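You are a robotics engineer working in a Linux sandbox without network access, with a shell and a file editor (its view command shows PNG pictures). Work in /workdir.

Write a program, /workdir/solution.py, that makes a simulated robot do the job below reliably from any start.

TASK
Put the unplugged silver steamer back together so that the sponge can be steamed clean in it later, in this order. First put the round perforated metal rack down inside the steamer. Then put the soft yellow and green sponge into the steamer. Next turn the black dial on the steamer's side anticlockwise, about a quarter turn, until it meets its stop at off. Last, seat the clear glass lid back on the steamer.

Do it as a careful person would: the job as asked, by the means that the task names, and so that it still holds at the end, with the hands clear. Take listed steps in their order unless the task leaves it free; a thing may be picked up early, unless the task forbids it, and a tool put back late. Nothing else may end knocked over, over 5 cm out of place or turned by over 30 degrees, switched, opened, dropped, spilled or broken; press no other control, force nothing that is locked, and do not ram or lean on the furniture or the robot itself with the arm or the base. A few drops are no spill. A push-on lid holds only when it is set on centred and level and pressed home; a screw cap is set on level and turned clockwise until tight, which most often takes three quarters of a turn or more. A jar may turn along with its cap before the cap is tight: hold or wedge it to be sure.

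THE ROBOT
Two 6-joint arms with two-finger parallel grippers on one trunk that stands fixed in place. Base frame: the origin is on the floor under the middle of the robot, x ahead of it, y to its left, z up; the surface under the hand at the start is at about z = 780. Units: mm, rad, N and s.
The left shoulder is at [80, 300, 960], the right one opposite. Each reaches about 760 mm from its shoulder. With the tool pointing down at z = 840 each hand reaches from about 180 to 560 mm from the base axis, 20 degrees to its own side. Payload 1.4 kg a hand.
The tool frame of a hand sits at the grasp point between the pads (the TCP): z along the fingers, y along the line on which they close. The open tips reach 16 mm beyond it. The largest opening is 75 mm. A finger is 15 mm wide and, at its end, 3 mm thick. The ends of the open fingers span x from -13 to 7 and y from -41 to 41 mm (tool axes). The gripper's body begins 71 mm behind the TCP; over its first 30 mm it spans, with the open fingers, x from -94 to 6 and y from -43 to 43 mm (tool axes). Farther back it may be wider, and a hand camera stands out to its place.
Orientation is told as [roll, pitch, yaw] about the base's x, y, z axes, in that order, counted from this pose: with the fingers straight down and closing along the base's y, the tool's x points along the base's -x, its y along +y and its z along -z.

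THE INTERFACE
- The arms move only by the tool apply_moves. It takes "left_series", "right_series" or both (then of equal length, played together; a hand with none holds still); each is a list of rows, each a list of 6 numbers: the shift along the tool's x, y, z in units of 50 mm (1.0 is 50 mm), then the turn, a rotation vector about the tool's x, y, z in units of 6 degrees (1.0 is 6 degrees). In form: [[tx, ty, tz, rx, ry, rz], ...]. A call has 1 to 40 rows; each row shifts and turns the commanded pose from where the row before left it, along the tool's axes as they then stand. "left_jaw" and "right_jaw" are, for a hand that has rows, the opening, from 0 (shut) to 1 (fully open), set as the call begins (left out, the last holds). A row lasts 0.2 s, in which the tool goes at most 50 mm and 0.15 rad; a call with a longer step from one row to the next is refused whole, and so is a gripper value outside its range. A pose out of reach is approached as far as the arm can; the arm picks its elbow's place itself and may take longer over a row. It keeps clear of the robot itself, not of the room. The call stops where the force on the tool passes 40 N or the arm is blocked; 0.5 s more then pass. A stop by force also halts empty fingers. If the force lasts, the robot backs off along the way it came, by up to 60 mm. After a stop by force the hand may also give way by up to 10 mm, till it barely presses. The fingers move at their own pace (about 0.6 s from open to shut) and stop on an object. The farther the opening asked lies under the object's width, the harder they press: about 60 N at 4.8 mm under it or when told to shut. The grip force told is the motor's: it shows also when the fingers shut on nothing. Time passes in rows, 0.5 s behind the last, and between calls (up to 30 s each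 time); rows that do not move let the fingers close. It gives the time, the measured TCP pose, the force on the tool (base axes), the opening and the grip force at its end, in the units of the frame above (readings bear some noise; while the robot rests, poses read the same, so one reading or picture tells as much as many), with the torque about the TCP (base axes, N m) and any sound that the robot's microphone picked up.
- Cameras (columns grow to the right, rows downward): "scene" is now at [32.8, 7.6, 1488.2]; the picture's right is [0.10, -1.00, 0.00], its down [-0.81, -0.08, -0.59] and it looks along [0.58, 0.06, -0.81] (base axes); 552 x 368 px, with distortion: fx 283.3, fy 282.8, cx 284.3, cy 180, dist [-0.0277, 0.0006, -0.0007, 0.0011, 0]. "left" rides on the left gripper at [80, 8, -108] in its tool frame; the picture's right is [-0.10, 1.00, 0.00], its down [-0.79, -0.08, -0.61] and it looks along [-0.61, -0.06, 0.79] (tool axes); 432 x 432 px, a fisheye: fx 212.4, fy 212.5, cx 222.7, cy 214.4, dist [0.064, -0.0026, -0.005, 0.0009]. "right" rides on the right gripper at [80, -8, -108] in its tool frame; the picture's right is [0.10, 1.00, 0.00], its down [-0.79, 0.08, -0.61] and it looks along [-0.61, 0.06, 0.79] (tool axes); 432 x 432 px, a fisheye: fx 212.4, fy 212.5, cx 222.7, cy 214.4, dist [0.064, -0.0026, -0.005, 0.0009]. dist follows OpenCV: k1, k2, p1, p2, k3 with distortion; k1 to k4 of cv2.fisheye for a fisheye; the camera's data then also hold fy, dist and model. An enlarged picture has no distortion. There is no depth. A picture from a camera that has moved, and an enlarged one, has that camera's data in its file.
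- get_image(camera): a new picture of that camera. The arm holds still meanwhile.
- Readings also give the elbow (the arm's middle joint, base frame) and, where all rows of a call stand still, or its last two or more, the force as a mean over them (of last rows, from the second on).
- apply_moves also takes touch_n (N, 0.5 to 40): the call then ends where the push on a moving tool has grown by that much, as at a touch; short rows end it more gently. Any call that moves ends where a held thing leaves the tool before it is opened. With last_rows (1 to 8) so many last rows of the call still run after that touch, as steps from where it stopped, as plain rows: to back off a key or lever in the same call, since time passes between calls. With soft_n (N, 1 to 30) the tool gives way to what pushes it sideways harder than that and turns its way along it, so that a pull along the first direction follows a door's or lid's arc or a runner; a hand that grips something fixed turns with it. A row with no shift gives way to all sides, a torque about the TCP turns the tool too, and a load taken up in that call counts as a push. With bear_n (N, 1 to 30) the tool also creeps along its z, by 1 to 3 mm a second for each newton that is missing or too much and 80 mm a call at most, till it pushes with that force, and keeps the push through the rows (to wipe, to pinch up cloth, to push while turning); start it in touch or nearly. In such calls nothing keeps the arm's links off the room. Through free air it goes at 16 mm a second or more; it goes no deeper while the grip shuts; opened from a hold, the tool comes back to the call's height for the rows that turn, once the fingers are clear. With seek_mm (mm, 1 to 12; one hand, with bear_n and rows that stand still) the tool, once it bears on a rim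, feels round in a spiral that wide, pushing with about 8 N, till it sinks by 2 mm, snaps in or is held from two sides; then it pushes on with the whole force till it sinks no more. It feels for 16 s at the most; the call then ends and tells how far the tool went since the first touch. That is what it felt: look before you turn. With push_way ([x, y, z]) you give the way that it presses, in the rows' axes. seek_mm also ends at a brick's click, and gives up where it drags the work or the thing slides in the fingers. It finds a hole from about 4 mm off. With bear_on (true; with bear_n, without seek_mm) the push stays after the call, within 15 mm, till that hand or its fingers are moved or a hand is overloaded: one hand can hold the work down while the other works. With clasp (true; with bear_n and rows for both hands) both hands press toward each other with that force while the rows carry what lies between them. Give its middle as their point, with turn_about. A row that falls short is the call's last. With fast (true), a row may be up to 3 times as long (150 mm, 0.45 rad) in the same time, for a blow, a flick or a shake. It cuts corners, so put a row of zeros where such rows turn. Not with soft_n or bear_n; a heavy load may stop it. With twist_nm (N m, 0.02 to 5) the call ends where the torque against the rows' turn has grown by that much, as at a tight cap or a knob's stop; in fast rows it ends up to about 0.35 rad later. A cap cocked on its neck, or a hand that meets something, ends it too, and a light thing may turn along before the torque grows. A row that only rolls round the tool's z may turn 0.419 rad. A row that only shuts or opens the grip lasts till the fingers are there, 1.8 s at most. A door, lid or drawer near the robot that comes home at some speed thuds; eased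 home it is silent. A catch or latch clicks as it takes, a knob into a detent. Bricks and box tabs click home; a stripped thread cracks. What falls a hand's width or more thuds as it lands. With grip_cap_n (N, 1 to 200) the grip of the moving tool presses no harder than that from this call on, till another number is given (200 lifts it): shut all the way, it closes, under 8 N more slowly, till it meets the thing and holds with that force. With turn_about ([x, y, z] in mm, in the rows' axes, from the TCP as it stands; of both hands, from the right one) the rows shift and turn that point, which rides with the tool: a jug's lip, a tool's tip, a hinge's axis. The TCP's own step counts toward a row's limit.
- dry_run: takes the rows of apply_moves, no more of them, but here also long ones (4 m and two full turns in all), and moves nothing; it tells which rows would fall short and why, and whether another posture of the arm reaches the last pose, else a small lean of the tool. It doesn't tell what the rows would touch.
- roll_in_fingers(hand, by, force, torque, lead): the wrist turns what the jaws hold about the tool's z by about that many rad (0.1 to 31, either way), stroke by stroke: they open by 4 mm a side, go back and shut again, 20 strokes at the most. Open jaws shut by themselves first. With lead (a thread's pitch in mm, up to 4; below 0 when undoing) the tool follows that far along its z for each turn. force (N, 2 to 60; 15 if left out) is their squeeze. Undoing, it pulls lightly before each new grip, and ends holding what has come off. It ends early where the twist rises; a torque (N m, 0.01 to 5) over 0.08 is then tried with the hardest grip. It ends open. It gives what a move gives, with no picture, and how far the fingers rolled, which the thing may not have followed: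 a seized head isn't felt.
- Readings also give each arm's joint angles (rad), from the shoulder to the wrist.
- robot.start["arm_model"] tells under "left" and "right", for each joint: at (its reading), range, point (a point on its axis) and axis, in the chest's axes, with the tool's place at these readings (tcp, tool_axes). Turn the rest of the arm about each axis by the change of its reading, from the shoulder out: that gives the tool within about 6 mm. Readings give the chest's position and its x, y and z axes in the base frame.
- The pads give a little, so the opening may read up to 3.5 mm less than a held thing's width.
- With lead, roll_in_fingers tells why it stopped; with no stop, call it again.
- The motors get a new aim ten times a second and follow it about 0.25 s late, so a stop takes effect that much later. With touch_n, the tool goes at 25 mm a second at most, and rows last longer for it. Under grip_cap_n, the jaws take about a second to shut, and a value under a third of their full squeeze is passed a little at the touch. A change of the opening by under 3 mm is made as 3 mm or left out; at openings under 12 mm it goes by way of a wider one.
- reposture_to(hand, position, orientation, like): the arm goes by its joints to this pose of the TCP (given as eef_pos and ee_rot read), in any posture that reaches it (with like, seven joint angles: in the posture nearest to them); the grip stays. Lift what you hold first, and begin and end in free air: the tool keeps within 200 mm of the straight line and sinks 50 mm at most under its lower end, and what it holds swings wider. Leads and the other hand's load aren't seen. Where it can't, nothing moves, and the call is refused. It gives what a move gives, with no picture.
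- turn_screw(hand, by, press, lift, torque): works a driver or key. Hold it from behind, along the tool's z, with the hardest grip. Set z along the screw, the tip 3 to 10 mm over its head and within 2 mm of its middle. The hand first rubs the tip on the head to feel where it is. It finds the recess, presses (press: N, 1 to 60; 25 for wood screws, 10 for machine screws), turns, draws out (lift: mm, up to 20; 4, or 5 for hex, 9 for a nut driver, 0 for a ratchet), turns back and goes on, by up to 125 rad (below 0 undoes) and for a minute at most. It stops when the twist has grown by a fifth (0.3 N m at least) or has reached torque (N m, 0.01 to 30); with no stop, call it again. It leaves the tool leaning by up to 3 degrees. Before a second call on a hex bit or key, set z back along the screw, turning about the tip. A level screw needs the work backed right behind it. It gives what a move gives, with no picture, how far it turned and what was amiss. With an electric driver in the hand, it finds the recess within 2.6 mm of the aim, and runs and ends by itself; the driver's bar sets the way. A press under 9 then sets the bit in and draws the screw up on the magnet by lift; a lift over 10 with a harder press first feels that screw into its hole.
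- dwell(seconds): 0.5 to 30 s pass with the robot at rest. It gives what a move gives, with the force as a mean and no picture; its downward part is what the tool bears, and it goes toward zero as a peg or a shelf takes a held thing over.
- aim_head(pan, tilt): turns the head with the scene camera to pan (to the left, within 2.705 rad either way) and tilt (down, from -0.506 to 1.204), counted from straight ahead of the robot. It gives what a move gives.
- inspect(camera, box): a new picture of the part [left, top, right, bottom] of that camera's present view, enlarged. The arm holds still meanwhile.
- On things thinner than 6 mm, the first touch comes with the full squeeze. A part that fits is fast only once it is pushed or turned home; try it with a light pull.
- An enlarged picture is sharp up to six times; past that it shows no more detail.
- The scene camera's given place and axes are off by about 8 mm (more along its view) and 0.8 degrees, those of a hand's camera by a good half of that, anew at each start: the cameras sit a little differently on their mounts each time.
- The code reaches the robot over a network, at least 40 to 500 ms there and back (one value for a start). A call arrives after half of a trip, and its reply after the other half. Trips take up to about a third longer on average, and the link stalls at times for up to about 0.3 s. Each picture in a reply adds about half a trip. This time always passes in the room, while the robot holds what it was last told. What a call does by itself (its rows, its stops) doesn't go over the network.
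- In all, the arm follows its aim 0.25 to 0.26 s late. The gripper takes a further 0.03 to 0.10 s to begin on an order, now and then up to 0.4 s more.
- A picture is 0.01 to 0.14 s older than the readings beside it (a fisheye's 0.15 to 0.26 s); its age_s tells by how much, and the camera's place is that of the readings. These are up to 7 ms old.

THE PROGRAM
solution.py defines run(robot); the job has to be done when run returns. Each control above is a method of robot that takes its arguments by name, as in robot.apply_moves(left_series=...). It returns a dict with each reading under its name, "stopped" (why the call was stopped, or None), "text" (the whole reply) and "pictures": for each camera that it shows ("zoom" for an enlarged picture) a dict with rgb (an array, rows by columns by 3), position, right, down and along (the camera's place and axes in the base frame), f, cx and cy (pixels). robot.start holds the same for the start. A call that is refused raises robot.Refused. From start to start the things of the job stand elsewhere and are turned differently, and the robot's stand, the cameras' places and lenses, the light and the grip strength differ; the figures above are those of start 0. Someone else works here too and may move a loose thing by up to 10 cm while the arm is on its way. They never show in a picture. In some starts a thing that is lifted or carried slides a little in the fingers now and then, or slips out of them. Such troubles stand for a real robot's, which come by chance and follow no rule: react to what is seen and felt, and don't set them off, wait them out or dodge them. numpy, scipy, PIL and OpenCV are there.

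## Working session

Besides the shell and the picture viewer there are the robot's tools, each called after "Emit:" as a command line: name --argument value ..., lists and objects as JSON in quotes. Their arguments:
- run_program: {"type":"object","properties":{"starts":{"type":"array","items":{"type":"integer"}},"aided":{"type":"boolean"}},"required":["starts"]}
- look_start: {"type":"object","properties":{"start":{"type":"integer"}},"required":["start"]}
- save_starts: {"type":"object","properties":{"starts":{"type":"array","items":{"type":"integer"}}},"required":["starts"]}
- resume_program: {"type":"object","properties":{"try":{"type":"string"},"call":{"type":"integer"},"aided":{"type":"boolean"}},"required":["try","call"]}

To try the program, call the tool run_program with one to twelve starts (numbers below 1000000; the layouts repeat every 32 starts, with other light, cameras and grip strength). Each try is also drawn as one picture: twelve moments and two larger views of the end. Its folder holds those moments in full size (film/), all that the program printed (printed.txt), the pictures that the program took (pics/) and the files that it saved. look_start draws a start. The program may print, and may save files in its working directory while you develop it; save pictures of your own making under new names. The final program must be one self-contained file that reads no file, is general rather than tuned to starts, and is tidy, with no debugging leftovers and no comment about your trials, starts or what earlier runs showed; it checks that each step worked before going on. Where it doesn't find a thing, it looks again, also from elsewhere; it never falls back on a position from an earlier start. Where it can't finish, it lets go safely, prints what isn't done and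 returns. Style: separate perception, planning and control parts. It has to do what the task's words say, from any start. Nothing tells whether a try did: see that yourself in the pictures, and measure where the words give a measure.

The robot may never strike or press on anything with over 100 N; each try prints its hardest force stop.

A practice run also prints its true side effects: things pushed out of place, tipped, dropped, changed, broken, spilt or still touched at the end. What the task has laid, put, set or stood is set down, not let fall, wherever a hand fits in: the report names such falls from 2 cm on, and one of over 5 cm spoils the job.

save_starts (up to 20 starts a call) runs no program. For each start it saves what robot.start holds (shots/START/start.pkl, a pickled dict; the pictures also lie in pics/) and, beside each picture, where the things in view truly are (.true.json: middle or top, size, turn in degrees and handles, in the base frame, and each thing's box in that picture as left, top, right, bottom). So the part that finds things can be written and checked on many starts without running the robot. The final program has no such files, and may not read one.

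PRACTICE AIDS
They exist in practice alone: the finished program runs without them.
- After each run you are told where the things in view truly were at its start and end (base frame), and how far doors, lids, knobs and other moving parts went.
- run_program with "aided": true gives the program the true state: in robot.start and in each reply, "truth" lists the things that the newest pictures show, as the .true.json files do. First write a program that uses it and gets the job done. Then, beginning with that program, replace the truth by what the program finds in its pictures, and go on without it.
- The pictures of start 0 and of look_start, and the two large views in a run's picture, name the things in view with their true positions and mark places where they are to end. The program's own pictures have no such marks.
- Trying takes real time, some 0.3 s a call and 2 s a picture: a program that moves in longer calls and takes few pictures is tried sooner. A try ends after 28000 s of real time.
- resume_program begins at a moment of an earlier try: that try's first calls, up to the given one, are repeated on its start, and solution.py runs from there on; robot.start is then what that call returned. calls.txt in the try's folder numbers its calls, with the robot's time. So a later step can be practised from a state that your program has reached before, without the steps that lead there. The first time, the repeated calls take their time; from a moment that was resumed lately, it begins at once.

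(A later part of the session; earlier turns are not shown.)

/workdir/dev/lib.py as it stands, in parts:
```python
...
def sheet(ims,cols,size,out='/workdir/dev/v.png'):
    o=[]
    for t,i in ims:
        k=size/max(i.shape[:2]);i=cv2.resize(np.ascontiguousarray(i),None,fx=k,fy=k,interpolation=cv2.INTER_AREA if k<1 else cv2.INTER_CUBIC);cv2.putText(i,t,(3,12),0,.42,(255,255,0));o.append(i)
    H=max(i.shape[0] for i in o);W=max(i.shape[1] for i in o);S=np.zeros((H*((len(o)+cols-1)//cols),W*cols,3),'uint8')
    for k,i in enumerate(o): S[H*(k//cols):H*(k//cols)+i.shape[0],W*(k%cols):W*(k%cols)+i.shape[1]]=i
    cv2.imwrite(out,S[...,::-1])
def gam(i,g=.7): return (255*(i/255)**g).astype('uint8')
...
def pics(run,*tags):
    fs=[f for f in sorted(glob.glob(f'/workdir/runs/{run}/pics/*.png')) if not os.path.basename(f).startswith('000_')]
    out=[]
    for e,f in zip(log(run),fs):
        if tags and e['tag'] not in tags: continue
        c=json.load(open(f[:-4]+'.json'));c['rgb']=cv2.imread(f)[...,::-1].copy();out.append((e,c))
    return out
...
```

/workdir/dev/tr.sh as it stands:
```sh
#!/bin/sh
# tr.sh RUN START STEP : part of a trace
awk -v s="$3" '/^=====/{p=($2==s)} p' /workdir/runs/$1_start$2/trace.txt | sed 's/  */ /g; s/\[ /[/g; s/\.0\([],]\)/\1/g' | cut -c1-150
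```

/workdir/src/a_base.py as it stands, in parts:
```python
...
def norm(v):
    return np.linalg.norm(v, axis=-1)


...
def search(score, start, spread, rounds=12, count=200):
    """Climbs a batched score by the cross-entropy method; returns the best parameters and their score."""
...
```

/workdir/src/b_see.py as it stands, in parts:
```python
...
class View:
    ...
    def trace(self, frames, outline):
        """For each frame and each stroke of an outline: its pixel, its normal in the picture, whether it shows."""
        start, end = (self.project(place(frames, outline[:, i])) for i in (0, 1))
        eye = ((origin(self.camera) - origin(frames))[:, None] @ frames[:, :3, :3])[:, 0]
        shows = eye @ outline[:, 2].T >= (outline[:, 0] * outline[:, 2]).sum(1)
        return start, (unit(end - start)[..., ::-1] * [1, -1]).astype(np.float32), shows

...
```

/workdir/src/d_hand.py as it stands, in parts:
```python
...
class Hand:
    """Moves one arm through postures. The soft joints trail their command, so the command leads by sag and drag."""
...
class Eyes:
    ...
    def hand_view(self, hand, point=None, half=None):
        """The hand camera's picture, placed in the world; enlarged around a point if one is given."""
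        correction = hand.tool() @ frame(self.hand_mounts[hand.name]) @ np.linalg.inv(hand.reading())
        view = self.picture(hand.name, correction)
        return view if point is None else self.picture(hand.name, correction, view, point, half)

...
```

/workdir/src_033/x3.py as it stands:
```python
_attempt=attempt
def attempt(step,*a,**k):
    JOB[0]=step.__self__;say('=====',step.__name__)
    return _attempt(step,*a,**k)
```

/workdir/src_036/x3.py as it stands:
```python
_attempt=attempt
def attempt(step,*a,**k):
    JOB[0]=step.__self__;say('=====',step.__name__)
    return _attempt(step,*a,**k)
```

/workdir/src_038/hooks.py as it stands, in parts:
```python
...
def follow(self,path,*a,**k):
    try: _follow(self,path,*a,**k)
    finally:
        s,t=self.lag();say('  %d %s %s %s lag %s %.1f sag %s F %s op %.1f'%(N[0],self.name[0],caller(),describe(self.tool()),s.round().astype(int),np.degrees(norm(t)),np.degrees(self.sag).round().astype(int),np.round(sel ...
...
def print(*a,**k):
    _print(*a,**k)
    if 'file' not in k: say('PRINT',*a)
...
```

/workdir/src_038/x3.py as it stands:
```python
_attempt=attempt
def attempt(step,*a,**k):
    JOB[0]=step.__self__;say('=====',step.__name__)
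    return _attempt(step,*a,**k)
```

Emit:
run_program --starts '[95,96,97,98,99,100,101,102,103,104,105,106]'

```text
start 95: the program ran to its end; ended at 651 s after 264 calls; force stops 0; side effects: none; picture: runs/039_start95/film.png
truly, at the start (base frame, mm): steaming rack middle [615.0, -231.0, 810.0], turned 55.0 degrees; food steamer middle [565.0, 51.0, 900.0], turned -89.0 degrees; sponge middle [376.0, -314.0, 796.0]; food steamer heat dial middle [450.0, 50.0, 832.0], turned to 120.0 degrees (shut 210.0, open 0.0); food steamer lid middle [406.0, 343.0, 811.0], turned 12.0 degrees; net mat middle [747.0, -492.0, 782.0], its own corners [[898.0, -630.0, 783.0], [901.0, -357.0, 781.0], [612.0, -339.0, 781.0], [593.0, -627.0, 782.0]], 100% lying open
truly, at the end (base frame, mm): food steamer middle [574.0, 56.0, 900.0], turned -89.0 degrees; food steamer heat dial middle [459.0, 54.0, 832.0], turned to 209.7 degrees (shut 210.0, open 0.0); food steamer lid middle [573.0, 57.0, 1045.0], turned -43.0 degrees
truly, parts that move: food steamer heat dial turns from 210 (shut) to 0 (open) degrees: 120 at the start, 118.9 to 210 on the way, 209.7 at the end
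put_rack: a move fell short: stopped in row 5 (left hand): the held thing left the tool; the commanded pose is now the measured one

start 96: the program ran to its end; ended at 518 s after 228 calls; force stops 0; side effects: none; picture: runs/039_start96/film.png
truly, at the start (base frame, mm): steaming rack middle [671.0, -267.0, 810.0], turned -23.0 degrees; food steamer middle [607.0, 17.0, 900.0], turned -8.0 degrees; sponge middle [418.0, -193.0, 796.0]; food steamer heat dial middle [591.0, -97.0, 832.0], turned to 120.0 degrees (shut 210.0, open 0.0); food steamer lid middle [428.0, 296.0, 811.0], turned 19.0 degrees
truly, at the end (base frame, mm): food steamer middle [612.0, 19.0, 900.0], turned -6.0 degrees; food steamer heat dial middle [600.0, -95.0, 832.0], turned to 209.6 degrees (shut 210.0, open 0.0); food steamer lid middle [611.0, 21.0, 1045.0], turned -26.0 degrees
truly, parts that move: food steamer heat dial turns from 210 (shut) to 0 (open) degrees: 120 at the start, 119.2 to 210 on the way, 209.6 at the end
put_rack: a move fell short: out of reach

start 97: the program ran to its end; ended at 422 s after 174 calls; force stops 0; side effects: sponge was let fall 2 cm into its place; picture: runs/039_start97/film.png
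truly, at the start (base frame, mm): steaming rack middle [475.0, -319.0, 810.0], turned 173.0 degrees; food steamer middle [415.0, -40.0, 900.0], turned -8.0 degrees; sponge middle [307.0, -412.0, 796.0]; food steamer heat dial middle [399.0, -154.0, 832.0], turned to 120.0 degrees (shut 210.0, open 0.0); food steamer lid middle [475.0, 238.0, 811.0], turned 2.0 degrees; food steamer plug middle [723.0, -130.0, 801.0], turned 91.0 degrees; food steamer cord middle [617.0, -12.0, 788.0]; net mat middle [697.0, -592.0, 782.0], its own corners [[848.0, -730.0, 783.0], [851.0, -457.0, 781.0], [562.0, -439.0, 781.0], [543.0, -727.0, 782.0]], 100% lying open
truly, at the end (base frame, mm): food steamer middle [414.0, -41.0, 900.0], turned -9.0 degrees; food steamer heat dial middle [396.0, -155.0, 832.0], turned to 209.5 degrees (shut 210.0, open 0.0); food steamer lid middle [413.0, -41.0, 1045.0], turned 27.0 degrees
truly, parts that move: food steamer heat dial turns from 210 (shut) to 0 (open) degrees: 120 at the start, 118.9 to 210 on the way, 209.5 at the end

start 98: the program ran to its end; ended at 563 s after 243 calls; force stops 0; side effects: none; picture: runs/039_start98/film.png
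truly, at the start (base frame, mm): steaming rack middle [653.0, -278.0, 810.0], turned -110.0 degrees; food steamer middle [648.0, -15.0, 900.0], turned -86.0 degrees; sponge middle [390.0, -214.0, 796.0]; food steamer heat dial middle [533.0, -23.0, 832.0], turned to 120.0 degrees (shut 210.0, open 0.0); food steamer lid middle [419.0, 298.0, 811.0], turned 168.0 degrees
truly, at the end (base frame, mm): food steamer middle [618.0, -15.0, 900.0], turned -84.0 degrees; food steamer heat dial middle [503.0, -27.0, 832.0], turned to 209.8 degrees (shut 210.0, open 0.0); food steamer lid middle [618.0, -15.0, 1045.0], turned 103.0 degrees
truly, parts that move: food steamer heat dial turns from 210 (shut) to 0 (open) degrees: 120 at the start, 116.6 to 210 on the way, 209.8 at the end
return_steamer: a move fell short: stopped in row 8 (left hand): the held thing left the tool; the commanded pose is now the measured one
put_lid: a move fell short: stopped in row 9 (left hand): the held thing left the tool; the commanded pose is now the measured one

start 99: the program ran to its end; ended at 412 s after 159 calls; force stops 0; side effects: none; picture: runs/039_start99/film.png
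truly, at the start (base frame, mm): steaming rack middle [512.0, -278.0, 810.0], turned -6.0 degrees; food steamer middle [503.0, 0.0, 900.0], turned -90.0 degrees; sponge middle [310.0, -330.0, 796.0]; food steamer heat dial middle [388.0, 0.0, 832.0], turned to 120.0 degrees (shut 210.0, open 0.0); food steamer lid middle [479.0, 284.0, 811.0], turned -105.0 degrees; net mat middle [647.0, -542.0, 782.0], its own corners [[798.0, -680.0, 783.0], [801.0, -407.0, 781.0], [512.0, -389.0, 781.0], [493.0, -677.0, 782.0]], 100% lying open; raw flower cracker middle [778.0, 220.0, 786.0]; raw flower cracker middle [759.0, 128.0, 786.0]; food steamer cord middle [715.0, 27.0, 793.0]; net mat middle [713.0, -600.0, 784.0], its own corners [[866.0, -735.0, 783.0], [848.0, -448.0, 782.0], [574.0, -452.0, 782.0], [566.0, -738.0, 785.0]], 100% lying open
truly, at the end (base frame, mm): food steamer middle [503.0, 0.0, 900.0], turned -90.0 degrees; food steamer heat dial middle [388.0, 0.0, 832.0], turned to 209.8 degrees (shut 210.0, open 0.0); food steamer lid middle [502.0, 0.0, 1045.0], turned -155.0 degrees
truly, parts that move: food steamer heat dial turns from 210 (shut) to 0 (open) degrees: 120 at the start, 118.1 to 210 on the way, 209.8 at the end

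start 100: the program ran to its end; ended at 528 s after 225 calls; force stops 0; side effects: none; picture: runs/039_start100/film.png
truly, at the start (base frame, mm): steaming rack middle [578.0, -312.0, 810.0], turned 88.0 degrees; food steamer middle [553.0, -50.0, 900.0], turned -90.0 degrees; sponge middle [312.0, -297.0, 796.0]; food steamer heat dial middle [438.0, -50.0, 832.0], turned to 120.0 degrees (shut 210.0, open 0.0); food steamer lid middle [487.0, 233.0, 811.0], turned 69.0 degrees; net mat middle [697.0, -592.0, 782.0], its own corners [[848.0, -730.0, 783.0], [851.0, -457.0, 781.0], [562.0, -439.0, 781.0], [543.0, -727.0, 782.0]], 100% lying open
truly, at the end (base frame, mm): food steamer middle [564.0, -58.0, 900.0], turned -90.0 degrees; food steamer heat dial middle [449.0, -58.0, 832.0], turned to 209.5 degrees (shut 210.0, open 0.0); food steamer lid middle [566.0, -61.0, 1045.0], turned 11.0 degrees
truly, parts that move: food steamer heat dial turns from 210 (shut) to 0 (open) degrees: 120 at the start, 118.3 to 210 on the way, 209.5 at the end

start 101: the program ran to its end; ended at 371 s after 159 calls; force stops 0; side effects: none; picture: runs/039_start101/film.png
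truly, at the start (base frame, mm): steaming rack middle [626.0, -222.0, 810.0], turned -30.0 degrees; food steamer middle [489.0, 51.0, 900.0], turned -14.0 degrees; sponge middle [434.0, -249.0, 796.0]; food steamer heat dial middle [462.0, -61.0, 832.0], turned to 120.0 degrees (shut 210.0, open 0.0); food steamer lid middle [386.0, 353.0, 811.0], turned -156.0 degrees; food steamer cord middle [696.0, 100.0, 789.0]; net mat middle [747.0, -492.0, 782.0], its own corners [[898.0, -630.0, 783.0], [901.0, -357.0, 781.0], [612.0, -339.0, 781.0], [593.0, -627.0, 782.0]], 100% lying open
truly, at the end (base frame, mm): food steamer middle [489.0, 51.0, 900.0], turned -14.0 degrees; food steamer heat dial middle [462.0, -61.0, 832.0], turned to 210.0 degrees (shut 210.0, open 0.0); food steamer lid middle [488.0, 51.0, 1045.0], turned -116.0 degrees
truly, parts that move: food steamer heat dial turns from 210 (shut) to 0 (open) degrees: 120 at the start, 119.2 to 210 on the way, 210 at the end

start 102: the program ran to its end; ended at 363 s after 157 calls; force stops 0; side effects: none; picture: runs/039_start102/film.png
truly, at the start (base frame, mm): steaming rack middle [502.0, -279.0, 810.0], turned 86.0 degrees; food steamer middle [492.0, -13.0, 900.0], turned -99.0 degrees; sponge middle [319.0, -213.0, 796.0]; food steamer heat dial middle [378.0, 5.0, 832.0], turned to 120.0 degrees (shut 210.0, open 0.0); food steamer lid middle [488.0, 299.0, 811.0], turned -85.0 degrees; net mat middle [697.0, -542.0, 782.0], its own corners [[848.0, -680.0, 783.0], [851.0, -407.0, 781.0], [562.0, -389.0, 781.0], [543.0, -677.0, 782.0]], 100% lying open; food steamer plug middle [720.0, -80.0, 801.0], turned 90.0 degrees; raw flower cracker middle [828.0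, 220.0, 786.0]
truly, at the end (base frame, mm): food steamer middle [492.0, -13.0, 900.0], turned -99.0 degrees; food steamer heat dial middle [378.0, 5.0, 832.0], turned to 209.5 degrees (shut 210.0, open 0.0); food steamer lid middle [491.0, -13.0, 1045.0], turned -145.0 degrees
truly, parts that move: food steamer heat dial turns from 210 (shut) to 0 (open) degrees: 120 at the start, 120 to 210 on the way, 209.5 at the end

start 103: the program ran to its end; ended at 367 s after 171 calls; force stops 0; side effects: none; picture: runs/039_start103/film.png
truly, at the start (base frame, mm): steaming rack middle [547.0, -332.0, 810.0], turned -7.0 degrees; food steamer middle [420.0, -73.0, 900.0], turned -8.0 degrees; sponge middle [352.0, -373.0, 796.0]; food steamer heat dial middle [405.0, -187.0, 832.0], turned to 120.0 degrees (shut 210.0, open 0.0); food steamer lid middle [405.0, 206.0, 811.0], turned -39.0 degrees; food steamer cord middle [624.0, -18.0, 789.0]
truly, at the end (base frame, mm): food steamer middle [418.0, -75.0, 900.0], turned -9.0 degrees; food steamer heat dial middle [400.0, -189.0, 832.0], turned to 209.8 degrees (shut 210.0, open 0.0); food steamer lid middle [417.0, -74.0, 1045.0], turned -105.0 degrees
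truly, parts that move: food steamer heat dial turns from 210 (shut) to 0 (open) degrees: 120 at the start, 119.2 to 210 on the way, 209.8 at the end

start 104: the program ran to its end; ended at 493 s after 208 calls; force stops 0; side effects: none; picture: runs/039_start104/film.png
truly, at the start (base frame, mm): steaming rack middle [575.0, -337.0, 810.0], turned 82.0 degrees; food steamer middle [468.0, -57.0, 900.0], turned -91.0 degrees; sponge middle [418.0, -398.0, 796.0]; food steamer heat dial middle [353.0, -56.0, 832.0], turned to 120.0 degrees (shut 210.0, open 0.0); food steamer lid middle [408.0, 250.0, 811.0], turned 0.0 degrees; net mat middle [697.0, -592.0, 782.0], its own corners [[848.0, -730.0, 783.0], [851.0, -457.0, 781.0], [562.0, -439.0, 781.0], [543.0, -727.0, 782.0]], 100% lying open
truly, at the end (base frame, mm): food steamer middle [468.0, -57.0, 900.0], turned -91.0 degrees; food steamer heat dial middle [353.0, -55.0, 832.0], turned to 210.0 degrees (shut 210.0, open 0.0); food steamer lid middle [467.0, -58.0, 1045.0], turned -72.0 degrees
truly, parts that move: food steamer heat dial turns from 210 (shut) to 0 (open) degrees: 120 at the start, 120 to 210 on the way, 210 at the end
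turn_dial: the fingers missed the dial's bar
turn_dial: the fingers missed the dial's bar

start 105: the program ran to its end; ended at 512 s after 224 calls; force stops 0; side effects: sponge was dropped, not set down; sponge was let fall 10 cm into its place; picture: runs/039_start105/film.png
truly, at the start (base frame, mm): steaming rack middle [581.0, -235.0, 810.0], turned -175.0 degrees; food steamer middle [530.0, 38.0, 900.0], turned -13.0 degrees; sponge middle [323.0, -331.0, 796.0]; food steamer heat dial middle [505.0, -75.0, 832.0], turned to 120.0 degrees (shut 210.0, open 0.0); food steamer lid middle [411.0, 318.0, 811.0], turned 84.0 degrees; food steamer cord middle [704.0, 78.0, 792.0]; net mat middle [697.0, -542.0, 782.0], its own corners [[848.0, -680.0, 783.0], [851.0, -407.0, 781.0], [562.0, -389.0, 781.0], [543.0, -677.0, 782.0]], 100% lying open; raw flower cracker middle [828.0, 220.0, 786.0]
truly, at the end (base frame, mm): food steamer middle [530.0, 39.0, 900.0], turned -13.0 degrees; food steamer heat dial middle [504.0, -73.0, 832.0], turned to 209.4 degrees (shut 210.0, open 0.0); food steamer lid middle [529.0, 40.0, 1045.0], turned 22.0 degrees
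truly, parts that move: food steamer heat dial turns from 210 (shut) to 0 (open) degrees: 120 at the start, 119.1 to 210 on the way, 209.4 at the end

start 106: the program ran to its end; ended at 348 s after 158 calls; force stops 0; side effects: none; picture: runs/039_start106/film.png
truly, at the start (base frame, mm): steaming rack middle [620.0, -304.0, 810.0], turned 92.0 degrees; food steamer middle [526.0, -24.0, 900.0], turned -19.0 degrees; sponge middle [333.0, -280.0, 796.0]; food steamer heat dial middle [489.0, -133.0, 832.0], turned to 120.0 degrees (shut 210.0, open 0.0); food steamer lid middle [443.0, 293.0, 811.0], turned 114.0 degrees; food steamer cord middle [729.0, 53.0, 792.0]; net mat middle [747.0, -542.0, 782.0], its own corners [[898.0, -680.0, 783.0], [901.0, -407.0, 781.0], [612.0, -389.0, 781.0], [593.0, -677.0, 782.0]], 100% lying open; food steamer plug middle [771.0, -80.0, 801.0], turned 90.0 degrees
truly, at the end (base frame, mm): food steamer middle [526.0, -24.0, 900.0], turned -19.0 degrees; food steamer heat dial middle [489.0, -133.0, 832.0], turned to 209.8 degrees (shut 210.0, open 0.0); food steamer lid middle [526.0, -23.0, 1045.0], turned 43.0 degrees
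truly, parts that move: food steamer heat dial turns from 210 (shut) to 0 (open) degrees: 120 at the start, 120 to 210 on the way, 209.8 at the end
```

```bash
cd /workdir/runs/039_start105; ls; ls pics | tr '\n' ' ' | cut -c1-1500; echo; cut -c1-170 calls.txt | sed -n '100,150p'
```

```text
calls.txt
film
film.png
pics
printed.txt
solution.py
000_left.json 000_left.png 000_right.json 000_right.png 000_scene.json 000_scene.png 010_scene.json 010_scene.png 011_zoom.json 011_zoom.png 012_scene.json 012_scene.png 013_scene.json 013_scene.png 014_zoom.json 014_zoom.png 015_scene.json 015_scene.png 016_zoom.json 016_zoom.png 017_scene.json 017_scene.png 018_zoom.json 018_zoom.png 021_left.json 021_left.png 024_right.json 024_right.png 025_scene.json 025_scene.png 059_scene.json 059_scene.png 060_zoom.json 060_zoom.png 061_scene.json 061_scene.png 062_zoom.json 062_zoom.png 065_scene.json 065_scene.png 066_right.json 066_right.png 068_right.json 068_right.png 069_zoom.json 069_zoom.png 073_scene.json 073_scene.png 074_right.json 074_right.png 076_right.json 076_right.png 077_zoom.json 077_zoom.png 078_scene.json 078_scene.png 087_scene.json 087_scene.png 088_zoom.json 088_zoom.png 090_zoom.json 090_zoom.png 106_left.json 106_left.png 107_left.json 107_left.png 108_zoom.json 108_zoom.png 112_left.json 112_left.png 121_left.json 121_left.png 122_left.json 122_left.png 123_zoom.json 123_zoom.png 125_scene.json 125_scene.png 126_zoom.json 126_zoom.png 127_scene.json 127_scene.png 128_zoom.json 128_zoom.png 130_right.json 130_right.png 133_scene.json 133_scene.png 134_right.json 134_right.png 136_right.json 136_right.png 144_scene.json 144_scene.png 145_right.json 145_right.png 158_right.json 158_right.png 159_right.json 159_right.png 160_zoom.json 160_zoom.png 163_scene.json 163_scene.png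 164_zoom.json 164_zoom.png 166_left.

100 227.4 s apply_moves
101 227.6 s get_image
102 228.5 s inspect
103 229.4 s get_image
104 230.5 s inspect
105 239.1 s apply_moves
106 239.3 s get_image
107 249.3 s apply_moves
108 249.4 s get_image
109 249.8 s get_image
110 252.6 s apply_moves
111 252.7 s get_image
112 254.5 s apply_moves
113 256.8 s apply_moves
114 261.6 s apply_moves
115 264.1 s apply_moves
116 266.4 s apply_moves
117 273.3 s apply_moves
118 273.5 s get_image
119 273.9 s get_image
120 283.2 s apply_moves
121 284.2 s apply_moves
122 287.1 s apply_moves
123 290.6 s apply_moves
124 293.0 s apply_moves
125 295.5 s apply_moves
126 296.8 s apply_moves
127 298.2 s apply_moves
128 304.3 s apply_moves
129 309.7 s apply_moves
130 309.9 s get_image
131 310.4 s get_image
132 310.6 s inspect
133 320.1 s apply_moves
134 320.9 s apply_moves
135 321.1 s get_image
136 321.9 s inspect
137 328.6 s apply_moves
138 328.7 s get_image
139 334.8 s apply_moves
140 334.9 s get_image
141 335.4 s get_image
142 338.5 s apply_moves
143 340.7 s apply_moves
144 343.6 s apply_moves
145 345.9 s apply_moves
146 347.4 s apply_moves
147 349.0 s apply_moves
148 351.5 s apply_moves
149 353.1 s apply_moves
150 354.6 s apply_moves
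```

View /workdir/runs/039_start105/film.png

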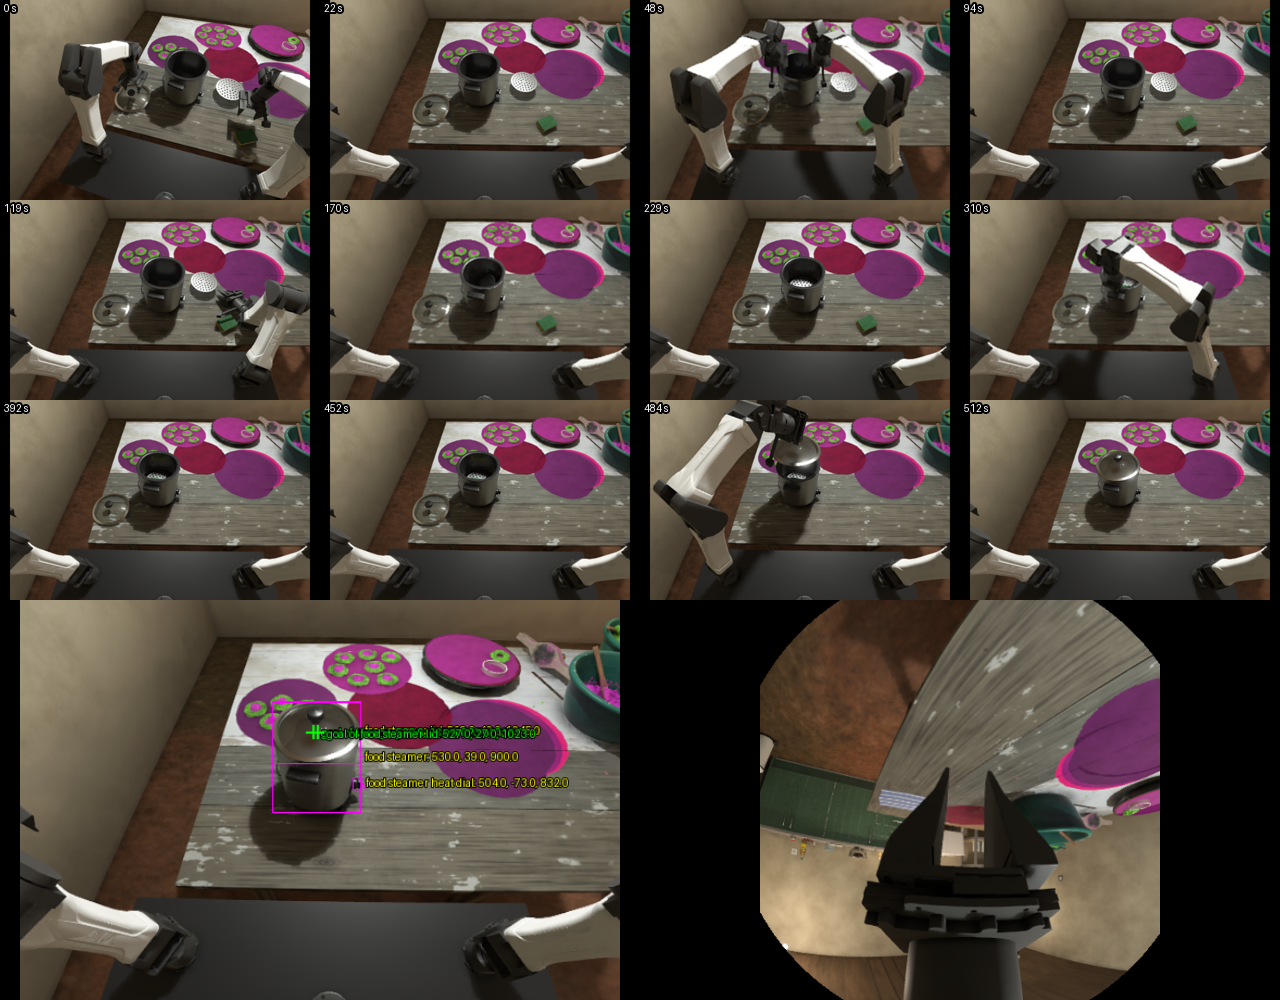

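```bash
cd /workdir; cp solution.py dev/sol_039.py; ./mk.sh hooks.py x3.py; cd dev; python - <<'E'
from lib import *
r='039_start105'
fs=['134_right','136_right','144_scene','145_right','158_right','160_zoom']
sheet([(f,gam(cv2.imread(f'/workdir/runs/{r}/pics/{f}.png')[...,::-1])) for f in fs],3,420)
E
```

```text
(no output)
```

View /workdir/dev/v.png

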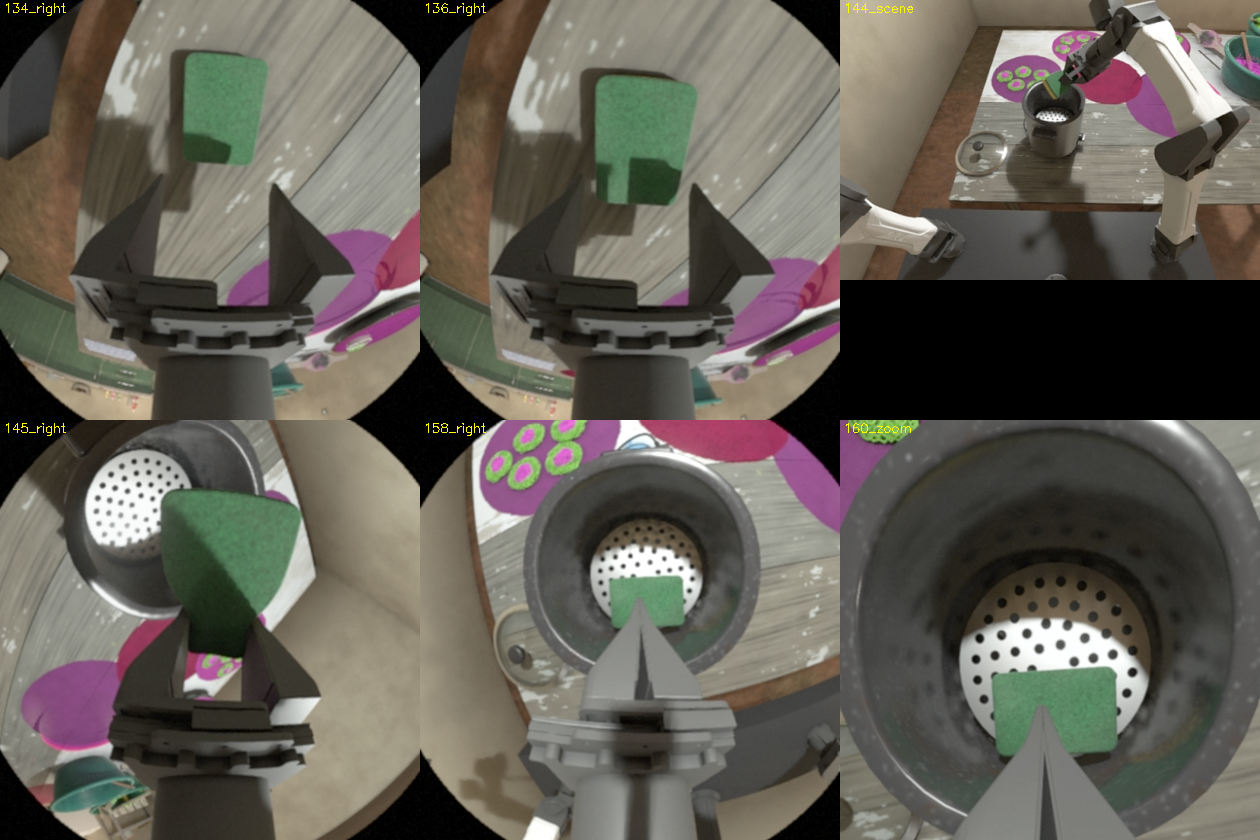

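Emit:
run_program --starts '[105,97,96,104]' --aided true

```text
start 105: the program ran to its end; ended at 507 s after 225 calls; force stops 0; side effects: sponge was dropped, not set down; sponge was let fall 12 cm into its place; picture: runs/040_start105/film.png
truly, at the start (base frame, mm): steaming rack middle [581.0, -235.0, 810.0], turned -175.0 degrees; food steamer middle [530.0, 38.0, 900.0], turned -13.0 degrees; sponge middle [323.0, -331.0, 796.0]; food steamer heat dial middle [505.0, -75.0, 832.0], turned to 120.0 degrees (shut 210.0, open 0.0); food steamer lid middle [411.0, 318.0, 811.0], turned 84.0 degrees; food steamer cord middle [704.0, 78.0, 792.0]; net mat middle [697.0, -542.0, 782.0], its own corners [[848.0, -680.0, 783.0], [851.0, -407.0, 781.0], [562.0, -389.0, 781.0], [543.0, -677.0, 782.0]], 100% lying open; raw flower cracker middle [828.0, 220.0, 786.0]
truly, at the end (base frame, mm): food steamer middle [531.0, 43.0, 900.0], turned -12.0 degrees; food steamer heat dial middle [506.0, -70.0, 832.0], turned to 209.8 degrees (shut 210.0, open 0.0); food steamer lid middle [530.0, 43.0, 1045.0], turned 23.0 degrees
truly, parts that move: food steamer heat dial turns from 210 (shut) to 0 (open) degrees: 120 at the start, 119.4 to 210 on the way, 209.8 at the end

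start 97: the program ran to its end; ended at 423 s after 176 calls; force stops 0; side effects: none; picture: runs/040_start97/film.png
truly, at the start (base frame, mm): steaming rack middle [475.0, -319.0, 810.0], turned 173.0 degrees; food steamer middle [415.0, -40.0, 900.0], turned -8.0 degrees; sponge middle [307.0, -412.0, 796.0]; food steamer heat dial middle [399.0, -154.0, 832.0], turned to 120.0 degrees (shut 210.0, open 0.0); food steamer lid middle [475.0, 238.0, 811.0], turned 2.0 degrees; food steamer plug middle [723.0, -130.0, 801.0], turned 91.0 degrees; food steamer cord middle [617.0, -12.0, 788.0]; net mat middle [697.0, -592.0, 782.0], its own corners [[848.0, -730.0, 783.0], [851.0, -457.0, 781.0], [562.0, -439.0, 781.0], [543.0, -727.0, 782.0]], 100% lying open
truly, at the end (base frame, mm): food steamer middle [415.0, -40.0, 900.0], turned -8.0 degrees; food steamer heat dial middle [399.0, -154.0, 832.0], turned to 209.8 degrees (shut 210.0, open 0.0); food steamer lid middle [413.0, -39.0, 1045.0], turned 23.0 degrees
truly, parts that move: food steamer heat dial turns from 210 (shut) to 0 (open) degrees: 120 at the start, 119 to 210 on the way, 209.8 at the end

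start 96: the program ran to its end; ended at 530 s after 234 calls; force stops 0; side effects: none; picture: runs/040_start96/film.png
truly, at the start (base frame, mm): steaming rack middle [671.0, -267.0, 810.0], turned -23.0 degrees; food steamer middle [607.0, 17.0, 900.0], turned -8.0 degrees; sponge middle [418.0, -193.0, 796.0]; food steamer heat dial middle [591.0, -97.0, 832.0], turned to 120.0 degrees (shut 210.0, open 0.0); food steamer lid middle [428.0, 296.0, 811.0], turned 19.0 degrees
truly, at the end (base frame, mm): food steamer middle [618.0, 21.0, 900.0], turned -5.0 degrees; food steamer heat dial middle [607.0, -94.0, 832.0], turned to 209.6 degrees (shut 210.0, open 0.0); food steamer lid middle [617.0, 22.0, 1045.0], turned -26.0 degrees
truly, parts that move: food steamer heat dial turns from 210 (shut) to 0 (open) degrees: 120 at the start, 118.5 to 210 on the way, 209.6 at the end

start 104: the program ran to its end; ended at 406 s after 170 calls; force stops 0; side effects: none; picture: runs/040_start104/film.png
truly, at the start (base frame, mm): steaming rack middle [575.0, -337.0, 810.0], turned 82.0 degrees; food steamer middle [468.0, -57.0, 900.0], turned -91.0 degrees; sponge middle [418.0, -398.0, 796.0]; food steamer heat dial middle [353.0, -56.0, 832.0], turned to 120.0 degrees (shut 210.0, open 0.0); food steamer lid middle [408.0, 250.0, 811.0], turned 0.0 degrees; net mat middle [697.0, -592.0, 782.0], its own corners [[848.0, -730.0, 783.0], [851.0, -457.0, 781.0], [562.0, -439.0, 781.0], [543.0, -727.0, 782.0]], 100% lying open
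truly, at the end (base frame, mm): food steamer middle [468.0, -57.0, 900.0], turned -91.0 degrees; food steamer heat dial middle [353.0, -55.0, 832.0], turned to 210.0 degrees (shut 210.0, open 0.0); food steamer lid middle [467.0, -59.0, 1045.0], turned -68.0 degrees
truly, parts that move: food steamer heat dial turns from 210 (shut) to 0 (open) degrees: 120 at the start, 119.7 to 210 on the way, 210 at the end
```

```bash
cd /workdir/dev; ./tr.sh 040 105 put_sponge | sed -n '8,75p'; echo; ./tr.sh 037 73 put_sponge | grep -A32 "lower_sponge" | head -40
```

```text
 plan_sponge_entry 9 [466. -4.9 932.6] yaw 20 tilt 30.4 high 11
 plan_sponge_entry 5 [473.5 -4.4 926.4] yaw 31 tilt 30.4 high 33
 107 r go<pick_sponge [332 -365 885][107 86 173] lag [0 1 0] 0.3 sag [0 0 0 0 0 0] F [3 0 1] op 75.0
 109 fit sponge sight<pick_sponge 0.71 [324.7 -331.4 795.5] yaw -65 tilt 0.9 high 177 off [3. 8. -1.] [0. 1. 1.]
 110 r pick_sponge<put_sponge [332 -364 844][114 86 -180] lag [1 0 0] 0.3 sag [0 0 0 0 0 0] F [0 -1 3] op 75.0
 111 fit sponge sight<pick_sponge 0.74 [321.7 -340.7 797.3] yaw -65 tilt 1.7 high -158 off [-0. -1. 1.] [-1. 2. 0.]
 112 r pick_sponge<put_sponge [330 -364 837][117 86 -177] lag [3 0 1] 0.3 sag [0 0 0 0 0 0] F [-3 1 0] op 75.0
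 113 r settle<pick_sponge [337 -366 839][106 86 172] lag [-4 2 -1] 0.7 sag [0 0 0 0 0 0] F [2 -1 0] op 75.0
 114 r settle<pick_sponge [333 -363 838][117 86 -178] lag [0 -1 1] 0.3 sag [0 0 0 0 0 0] F [2 -1 0] op 75.0
 115 r pick_sponge<put_sponge [330 -363 806][120 86 -174] lag [3 -2 0] 0.4 sag [0 0 0 0 0 0] F [-1 -1 2] op 75.0
 116 r settle<pick_sponge [331 -364 804][118 86 -176] lag [2 0 1] 0.3 sag [0 0 0 0 0 0] F [-4 2 1] op 75.0
 TRUE sponge c [322, -330, 797]
 117 r jaw grip<pick_sponge [331 -364 804][117 86 -178] op 35.3
 TRUE sponge c [324, -330, 840]
 118 r lift<pick_sponge [333 -364 849][116 86 -178] lag [0 0 1] 0.2 sag [0 0 0 0 0 0] F [-1 0 -3] op 33.8
 TRUE sponge c [324, -331, 876]
 119 r lift<pick_sponge [333 -364 885][113 86 178] lag [0 0 0] 0.2 sag [0 0 0 0 0 0] F [0 0 -2] op 33.8
 plan_sponge_entry 5 [473.5 -4.4 926.4] yaw 31 tilt 30.4 high 33
 TRUE sponge c [460, 3, 1115]
 120 r go<lower_sponge [480 -29 1118][40 53 89] lag [3 -1 -3] 0.6 sag [0 0 0 0 0 0] F [-4 -2 -3] op 33.8
 TRUE sponge c [463, 4, 1110]
 122 r settle<lower_sponge [484 -29 1113][39 53 88] lag [-1 -1 2] 0.3 sag [0 0 0 0 0 0] F [2 -1 1] op 33.8
 123 fit sponge lower_sponge<put_sponge 0.51 [466.6 -8.2 1108.1] yaw -46 tilt 43.8 high 42 off [-5. -3. 5.] [7. -4. 6.]
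 plan_sponge_entry 8 [467.7 -9.1 929.4] yaw 33 tilt 25.2 high 51
 TRUE sponge c [456, 5, 1108]
 TRUE sponge c [457, 5, 1108]
 125 r lower_sponge<put_sponge [455 10 1118][44 50 -62] lag [-3 1 0] 0.7 sag [0 0 0 0 0 0] F [0 -1 -1] op 33.8
 TRUE sponge c [453, 8, 1068]
 126 r lower<lower_sponge [461 12 1082][40 52 -45] lag [0 0 0] 0.6 sag [0 0 0 0 0 0] F [-1 -1 0] op 33.8
 TRUE sponge c [458, 9, 1005]
 127 r lower<lower_sponge [478 8 1023][35 56 -16] lag [-1 0 3] 0.3 sag [0 0 0 0 0 0] F [7 6 5] op 33.8
 TRUE sponge c [459, 10, 972]
 128 r lower<lower_sponge [483 6 990][35 60 -1] lag [1 -2 -4] 0.8 sag [0 0 0 0 0 0] F [-2 -2 2] op 33.8
 TRUE sponge c [460, 8, 928]
 129 r lower<lower_sponge [486 4 945][33 65 3] lag [0 0 0] 0.2 sag [0 0 0 0 0 0] F [-2 -2 1] op 33.8
 TRUE sponge c [460, 7, 922]
 130 r lower_sponge<put_sponge [487 4 935][33 66 3] lag [0 1 0] 0.3 sag [0 0 0 0 0 0] F [4 2 3] op 33.8
 TRUE sponge c [463, 12, 911]
 131 r jaw let_go<lower_sponge [486 3 935][33 66 3] op 67.6
 TRUE sponge c [451, 25, 911]
 !! 132 None [('heard', 'thud')]
 132 r leave<lower_sponge [451 10 1114][44 51 -62] lag [1 1 3] 0.7 sag [0 0 0 0 0 0] F [4 4 4] op 67.6
 133 r go<look_inside [447 14 1056][-1 63 -161] lag [2 0 7] 1.1 sag [0 0 0 0 0 0] F [-4 -7 -4] op 0.0
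 134 fit steamer sight<check_steamer 0.58 [499.3 2. 1020.9] yaw -104 tilt 0.8 high -8 off [9. -6. 1.] [-0. -1. 1.]
 sponge_inside 2.12
 138 r go<rest [234 -626 1010][-62 60 0] lag [0 -1 0] 0.4 sag [0 0 0 0 0 0] F [2 -3 2] op 0.0

 118 r go<lower_sponge [479 -23 1119][41 53 84] lag [3 1 -4] 0.6 sag [0 0 0 0 0 0] F [-2 -2 0] op 33.0
 TRUE sponge c [467, 3, 1103]
 120 r settle<lower_sponge [483 -20 1111][40 54 83] lag [-2 -1 4] 0.5 sag [0 0 0 0 0 0] F [3 0 2] op 33.0
 TRUE sponge c [464, 2, 1109]
 121 r settle<lower_sponge [482 -21 1117][41 54 83] lag [0 0 -2] 0.2 sag [0 -1 0 0 0 0] F [2 1 1] op 33.0
 122 fit sponge lower_sponge<put_sponge 0.46 [463.9 1.9 1111.9] yaw -42 tilt 42.2 high 44 off [-4. 1. 5.] [7. -1. 5.]
 plan_sponge_entry 7 [464.9 -1. 927.5] yaw 34 tilt 24.5 high 48
 TRUE sponge c [457, 1, 1114]
 123 r lower_sponge<put_sponge [450 19 1128][42 51 -64] lag [1 2 -8] 0.9 sag [0 -1 0 0 0 0] F [-2 -1 -3] op 33.0
 TRUE sponge c [458, 5, 1056]
 124 r lower<lower_sponge [462 21 1075][39 54 -43] lag [0 -1 9] 1.3 sag [0 0 1 0 0 0] F [-8 -6 -5] op 33.0
 TRUE sponge c [463, 4, 1009]
 125 r lower<lower_sponge [480 14 1032][35 56 -12] lag [-1 0 -5] 0.6 sag [0 -1 0 0 0 0] F [-5 -3 -2] op 33.0
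 TRUE sponge c [464, 3, 962]
 126 r lower<lower_sponge [484 11 984][34 62 -2] lag [0 0 1] 0.4 sag [0 0 1 0 0 0] F [-4 -2 -1] op 33.0
 TRUE sponge c [464, 3, 926]
 127 r lower<lower_sponge [486 10 945][33 65 0] lag [1 0 0] 0.2 sag [0 0 1 0 0 0] F [-12 -8 -4] op 33.0
 TRUE sponge c [464, 3, 922]
 128 r lower_sponge<put_sponge [486 10 939][33 65 0] lag [0 0 -3] 0.4 sag [0 0 1 0 0 0] F [-10 -7 -2] op 33.0
 TRUE sponge c [469, 8, 911]
 129 r jaw let_go<lower_sponge [486 10 939][33 65 0] op 68.0
 TRUE sponge c [467, 12, 911]
 130 r leave<lower_sponge [449 20 1122][43 52 -64] lag [1 1 -3] 0.3 sag [0 0 1 0 0 0] F [6 4 4] op 68.0
 131 r go<look_inside [447 21 1062][-2 64 -163] lag [0 1 3] 1.1 sag [0 0 0 0 0 0] F [4 5 4] op 0.0
 132 fit steamer sight<check_steamer 0.50 [495.6 12.2 1021.4] yaw -102 tilt 1.1 high -151 off [8. -4. 1.] [-1. 1. 1.]
 sponge_inside 2.04
 136 r go<rest [235 -627 1010][-62 60 0] lag [-1 0 -1] 0.4 sag [0 0 0 0 0 0] F [1 0 1] op 0.0
```

```bash
cd /workdir; cat > src/x9.py <<'E'
_leave=Hand.leave
class Done(Exception): pass
def leave(self,pace=20.0):
    if sys._getframe(1).f_code.co_name!='lower_sponge': return _leave(self,pace)
    JOB[0].eyes.hand_view(self)
    for q in self.way_back:
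        self.follow([q],pace);JOB[0].eyes.hand_view(self)
    raise Done
Hand.leave=leave
_run=run
def run(robot):
    try: _run(robot)
    except Done: pass
E
./mk.sh hooks.py x3.py x9.py; cd dev; python - <<'E'
import glob,re
import numpy as np
out=[]
for f in sorted(glob.glob('../runs/0[34]*/trace.txt')):
    c=None;a=None
    for l in open(f):
        m=re.match(r'\s+TRUE sponge c (\[.*?\])',l)
        if m: c=np.array(eval(m[1]))
        if 'let_go<lower_sponge' in l: a=c;t=re.search(r'(\[.*?\]\[.*?\])',l)[1]
        if 'leave<lower_sponge' in l and a is not None: out.append((round(float(np.linalg.norm(c-a))),f[8:20],(c-a).tolist(),a[2],t))
out.sort(reverse=True);print(len(out),[o[0] for o in out])
for o in out[:14]: print(o)
E
```

```text
54 [18, 13, 6, 4, 4, 4, 1, 1, 1, 1, 1, 1, 1, 1, 0, 0, 0, 0, 0, 0, 0, 0, 0, 0, 0, 0, 0, 0, 0, 0, 0, 0, 0, 0, 0, 0, 0, 0, 0, 0, 0, 0, 0, 0, 0, 0, 0, 0, 0, 0, 0, 0, 0, 0]
(18, '040_start105', [-12.0, 13.0, 0.0], np.float64(911.0), '[486   3 935][33 66  3]')
(13, '030_start33/', [2.0, 13.0, 0.0], np.float64(911.0), '[417 -40 938][-7 65  0]')
(6, '035_start73/', [-2.0, 6.0, 0.0], np.float64(911.0), '[479  13 937][29 65 -3]')
(4, '037_start73/', [-2.0, 4.0, 0.0], np.float64(911.0), '[486  10 939][33 65  0]')
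(4, '034_start69/', [2.0, -3.0, 0.0], np.float64(911.0), '[486  49 938][35 65 -1]')
(4, '034_start65/', [4.0, 0.0, 0.0], np.float64(911.0), '[417 -37 935][69 65  5]')
(1, '040_start96/', [0.0, -1.0, 0.0], np.float64(911.0), '[460 -24 917][30 77  4]')
(1, '040_start104', [0.0, -1.0, 0.0], np.float64(911.0), '[464 -46 939][33 64  5]')
(1, '037_start94/', [-1.0, -1.0, 0.0], np.float64(911.0), '[494   2 939][14 65  8]')
(1, '037_start93/', [-1.0, 0.0, 0.0], np.float64(911.0), '[497  10 937][31 65  6]')
(1, '037_start86/', [-1.0, 0.0, 0.0], np.float64(911.0), '[494   5 938][30 64 11]')
(1, '035_start81/', [-1.0, 1.0, 0.0], np.float64(911.0), '[486   9 937][ 20  64 -12]')
(1, '034_start71/', [-1.0, -1.0, 0.0], np.float64(911.0), '[418 -64 941][-13  64   5]')
(1, '030_start87/', [1.0, -1.0, 0.0], np.float64(911.0), '[484   0 934][34 66 -5]')
```

Emit:
run_program --starts '[105]' --aided true

```text
start 105: the program ran to its end; ended at 319 s after 144 calls; force stops 0; side effects: none; picture: runs/041_start105/film.png
truly, at the start (base frame, mm): steaming rack middle [581.0, -235.0, 810.0], turned -175.0 degrees; food steamer middle [530.0, 38.0, 900.0], turned -13.0 degrees; sponge middle [323.0, -331.0, 796.0]; food steamer heat dial middle [505.0, -75.0, 832.0], turned to 120.0 degrees (shut 210.0, open 0.0); food steamer lid middle [411.0, 318.0, 811.0], turned 84.0 degrees; food steamer cord middle [704.0, 78.0, 792.0]; net mat middle [697.0, -542.0, 782.0], its own corners [[848.0, -680.0, 783.0], [851.0, -407.0, 781.0], [562.0, -389.0, 781.0], [543.0, -677.0, 782.0]], 100% lying open; raw flower cracker middle [828.0, 220.0, 786.0]
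truly, at the end (base frame, mm): steaming rack middle [489.0, 14.0, 865.0], turned -83.0 degrees; food steamer middle [487.0, 16.0, 900.0], turned -13.0 degrees; sponge middle [473.0, 3.0, 911.0]; food steamer heat dial middle [461.0, -96.0, 832.0], turned to 120.0 degrees (shut 210.0, open 0.0); food steamer lid middle [411.0, 318.0, 811.0], turned 84.0 degrees; food steamer cord middle [677.0, 72.0, 791.0]; food steamer plug middle [721.0, -79.0, 801.0], turned 97.0 degrees
truly, parts that move: food steamer heat dial turns from 210 (shut) to 0 (open) degrees: 120 at the start, 120 to 120 on the way, 120 at the end
```

```bash
cd /workdir/dev; ./tr.sh 041 105 put_sponge | tail -22; ./tr.sh 040 97 put_sponge | grep -B6 -A4 "let_go<lower_sponge"; python - <<'E'
from lib import *
P=pics('041_start105')[-11:]
sheet([(str(e['n']),gam(c['rgb'])) for e,c in P[:8]],4,330)
E
```

```text
 TRUE sponge c [461, -1, 1060]
 120 r lower<lower_sponge [460 11 1074][36 55 -48] lag [0 0 6] 1.2 sag [0 1 0 0 0 0] F [-3 -4 -3] op 33.8
 TRUE sponge c [467, 1, 1006]
 121 r lower<lower_sponge [479 6 1026][33 56 -11] lag [-1 -1 -1] 0.6 sag [0 0 0 0 0 0] F [0 2 0] op 33.8
 TRUE sponge c [466, 2, 967]
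 122 r lower<lower_sponge [482 5 987][32 61 -2] lag [1 -2 -2] 0.3 sag [0 0 0 0 0 0] F [3 4 3] op 33.8
 TRUE sponge c [471, 0, 925]
 123 r lower<lower_sponge [488 3 941][31 65 1] lag [-2 1 3] 0.4 sag [0 0 0 0 0 0] F [6 6 4] op 33.8
 TRUE sponge c [469, -1, 923]
 124 r lower_sponge<put_sponge [485 5 938][31 66 1] lag [1 0 -3] 0.3 sag [0 0 0 0 0 0] F [10 7 6] op 33.8
 TRUE sponge c [474, 2, 911]
 125 r jaw let_go<lower_sponge [485 5 937][31 66 1] op 67.6
 TRUE sponge c [473, 3, 911]
 127 r leave<lower_sponge [482 3 962][31 64 0] lag [3 1 2] 0.7 sag [0 0 0 0 0 0] F [-2 -2 -2] op 67.6
 129 r leave<lower_sponge [481 3 983][31 62 -2] lag [2 1 2] 0.7 sag [0 0 0 0 0 0] F [2 1 -1] op 67.6
 131 r leave<lower_sponge [479 2 1004][31 60 -6] lag [2 2 1] 0.8 sag [0 0 0 0 0 0] F [2 1 0] op 67.6
 133 r leave<lower_sponge [477 4 1025][32 57 -12] lag [1 2 0] 0.6 sag [0 0 0 0 0 0] F [-7 -5 -6] op 67.6
 135 r leave<lower_sponge [472 7 1045][33 55 -22] lag [1 2 -1] 0.6 sag [0 0 0 0 0 0] F [5 4 2] op 67.6
 137 r leave<lower_sponge [465 8 1062][34 55 -34] lag [1 2 1] 0.9 sag [0 0 0 0 0 0] F [-1 -2 -3] op 67.6
 139 r leave<lower_sponge [460 11 1079][35 54 -47] lag [1 1 1] 0.7 sag [0 0 0 0 0 0] F [0 -1 -2] op 67.6
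 141 r leave<lower_sponge [453 11 1100][37 53 -60] lag [2 1 -3] 0.2 sag [0 0 0 0 0 0] F [-2 -3 -3] op 67.6
 143 r leave<lower_sponge [447 11 1115][39 53 -71] lag [3 0 -1] 0.2 sag [0 0 0 0 0 0] F [-1 -1 -2] op 67.6
 101 r lower<lower_sponge [416 -46 992][83 60 15] lag [0 0 -2] 0.4 sag [0 0 0 0 0 0] F [7 2 3] op 33.0
 TRUE sponge c [402, -51, 931]
 102 r lower<lower_sponge [416 -45 952][85 61 16] lag [0 -1 -1] 0.4 sag [0 0 0 0 0 0] F [-2 -2 0] op 33.0
 TRUE sponge c [402, -51, 925]
 103 r lower_sponge<put_sponge [417 -44 943][86 62 17] lag [-1 -1 -1] 0.6 sag [0 0 0 0 0 0] F [-2 0 1] op 33.0
 TRUE sponge c [395, -50, 911]
 104 r jaw let_go<lower_sponge [417 -44 942][87 62 18] op 68.0
 105 r leave<lower_sponge [424 -61 1134][71 48 42] lag [0 1 -4] 0.5 sag [0 0 0 0 0 0] F [-8 -1 -7] op 68.0
 106 r go<look_inside [384 -40 1075][-9 68 -171] lag [0 3 1] 0.9 sag [0 0 0 0 0 0] F [2 4 2] op 0.0
 107 fit steamer sight<check_steamer 0.57 [427.8 -49.9 1019.3] yaw -98 tilt 2.9 high -86 off [6. -5. -1.] [-3. -0. 1.]
 sponge_inside 2.57
```

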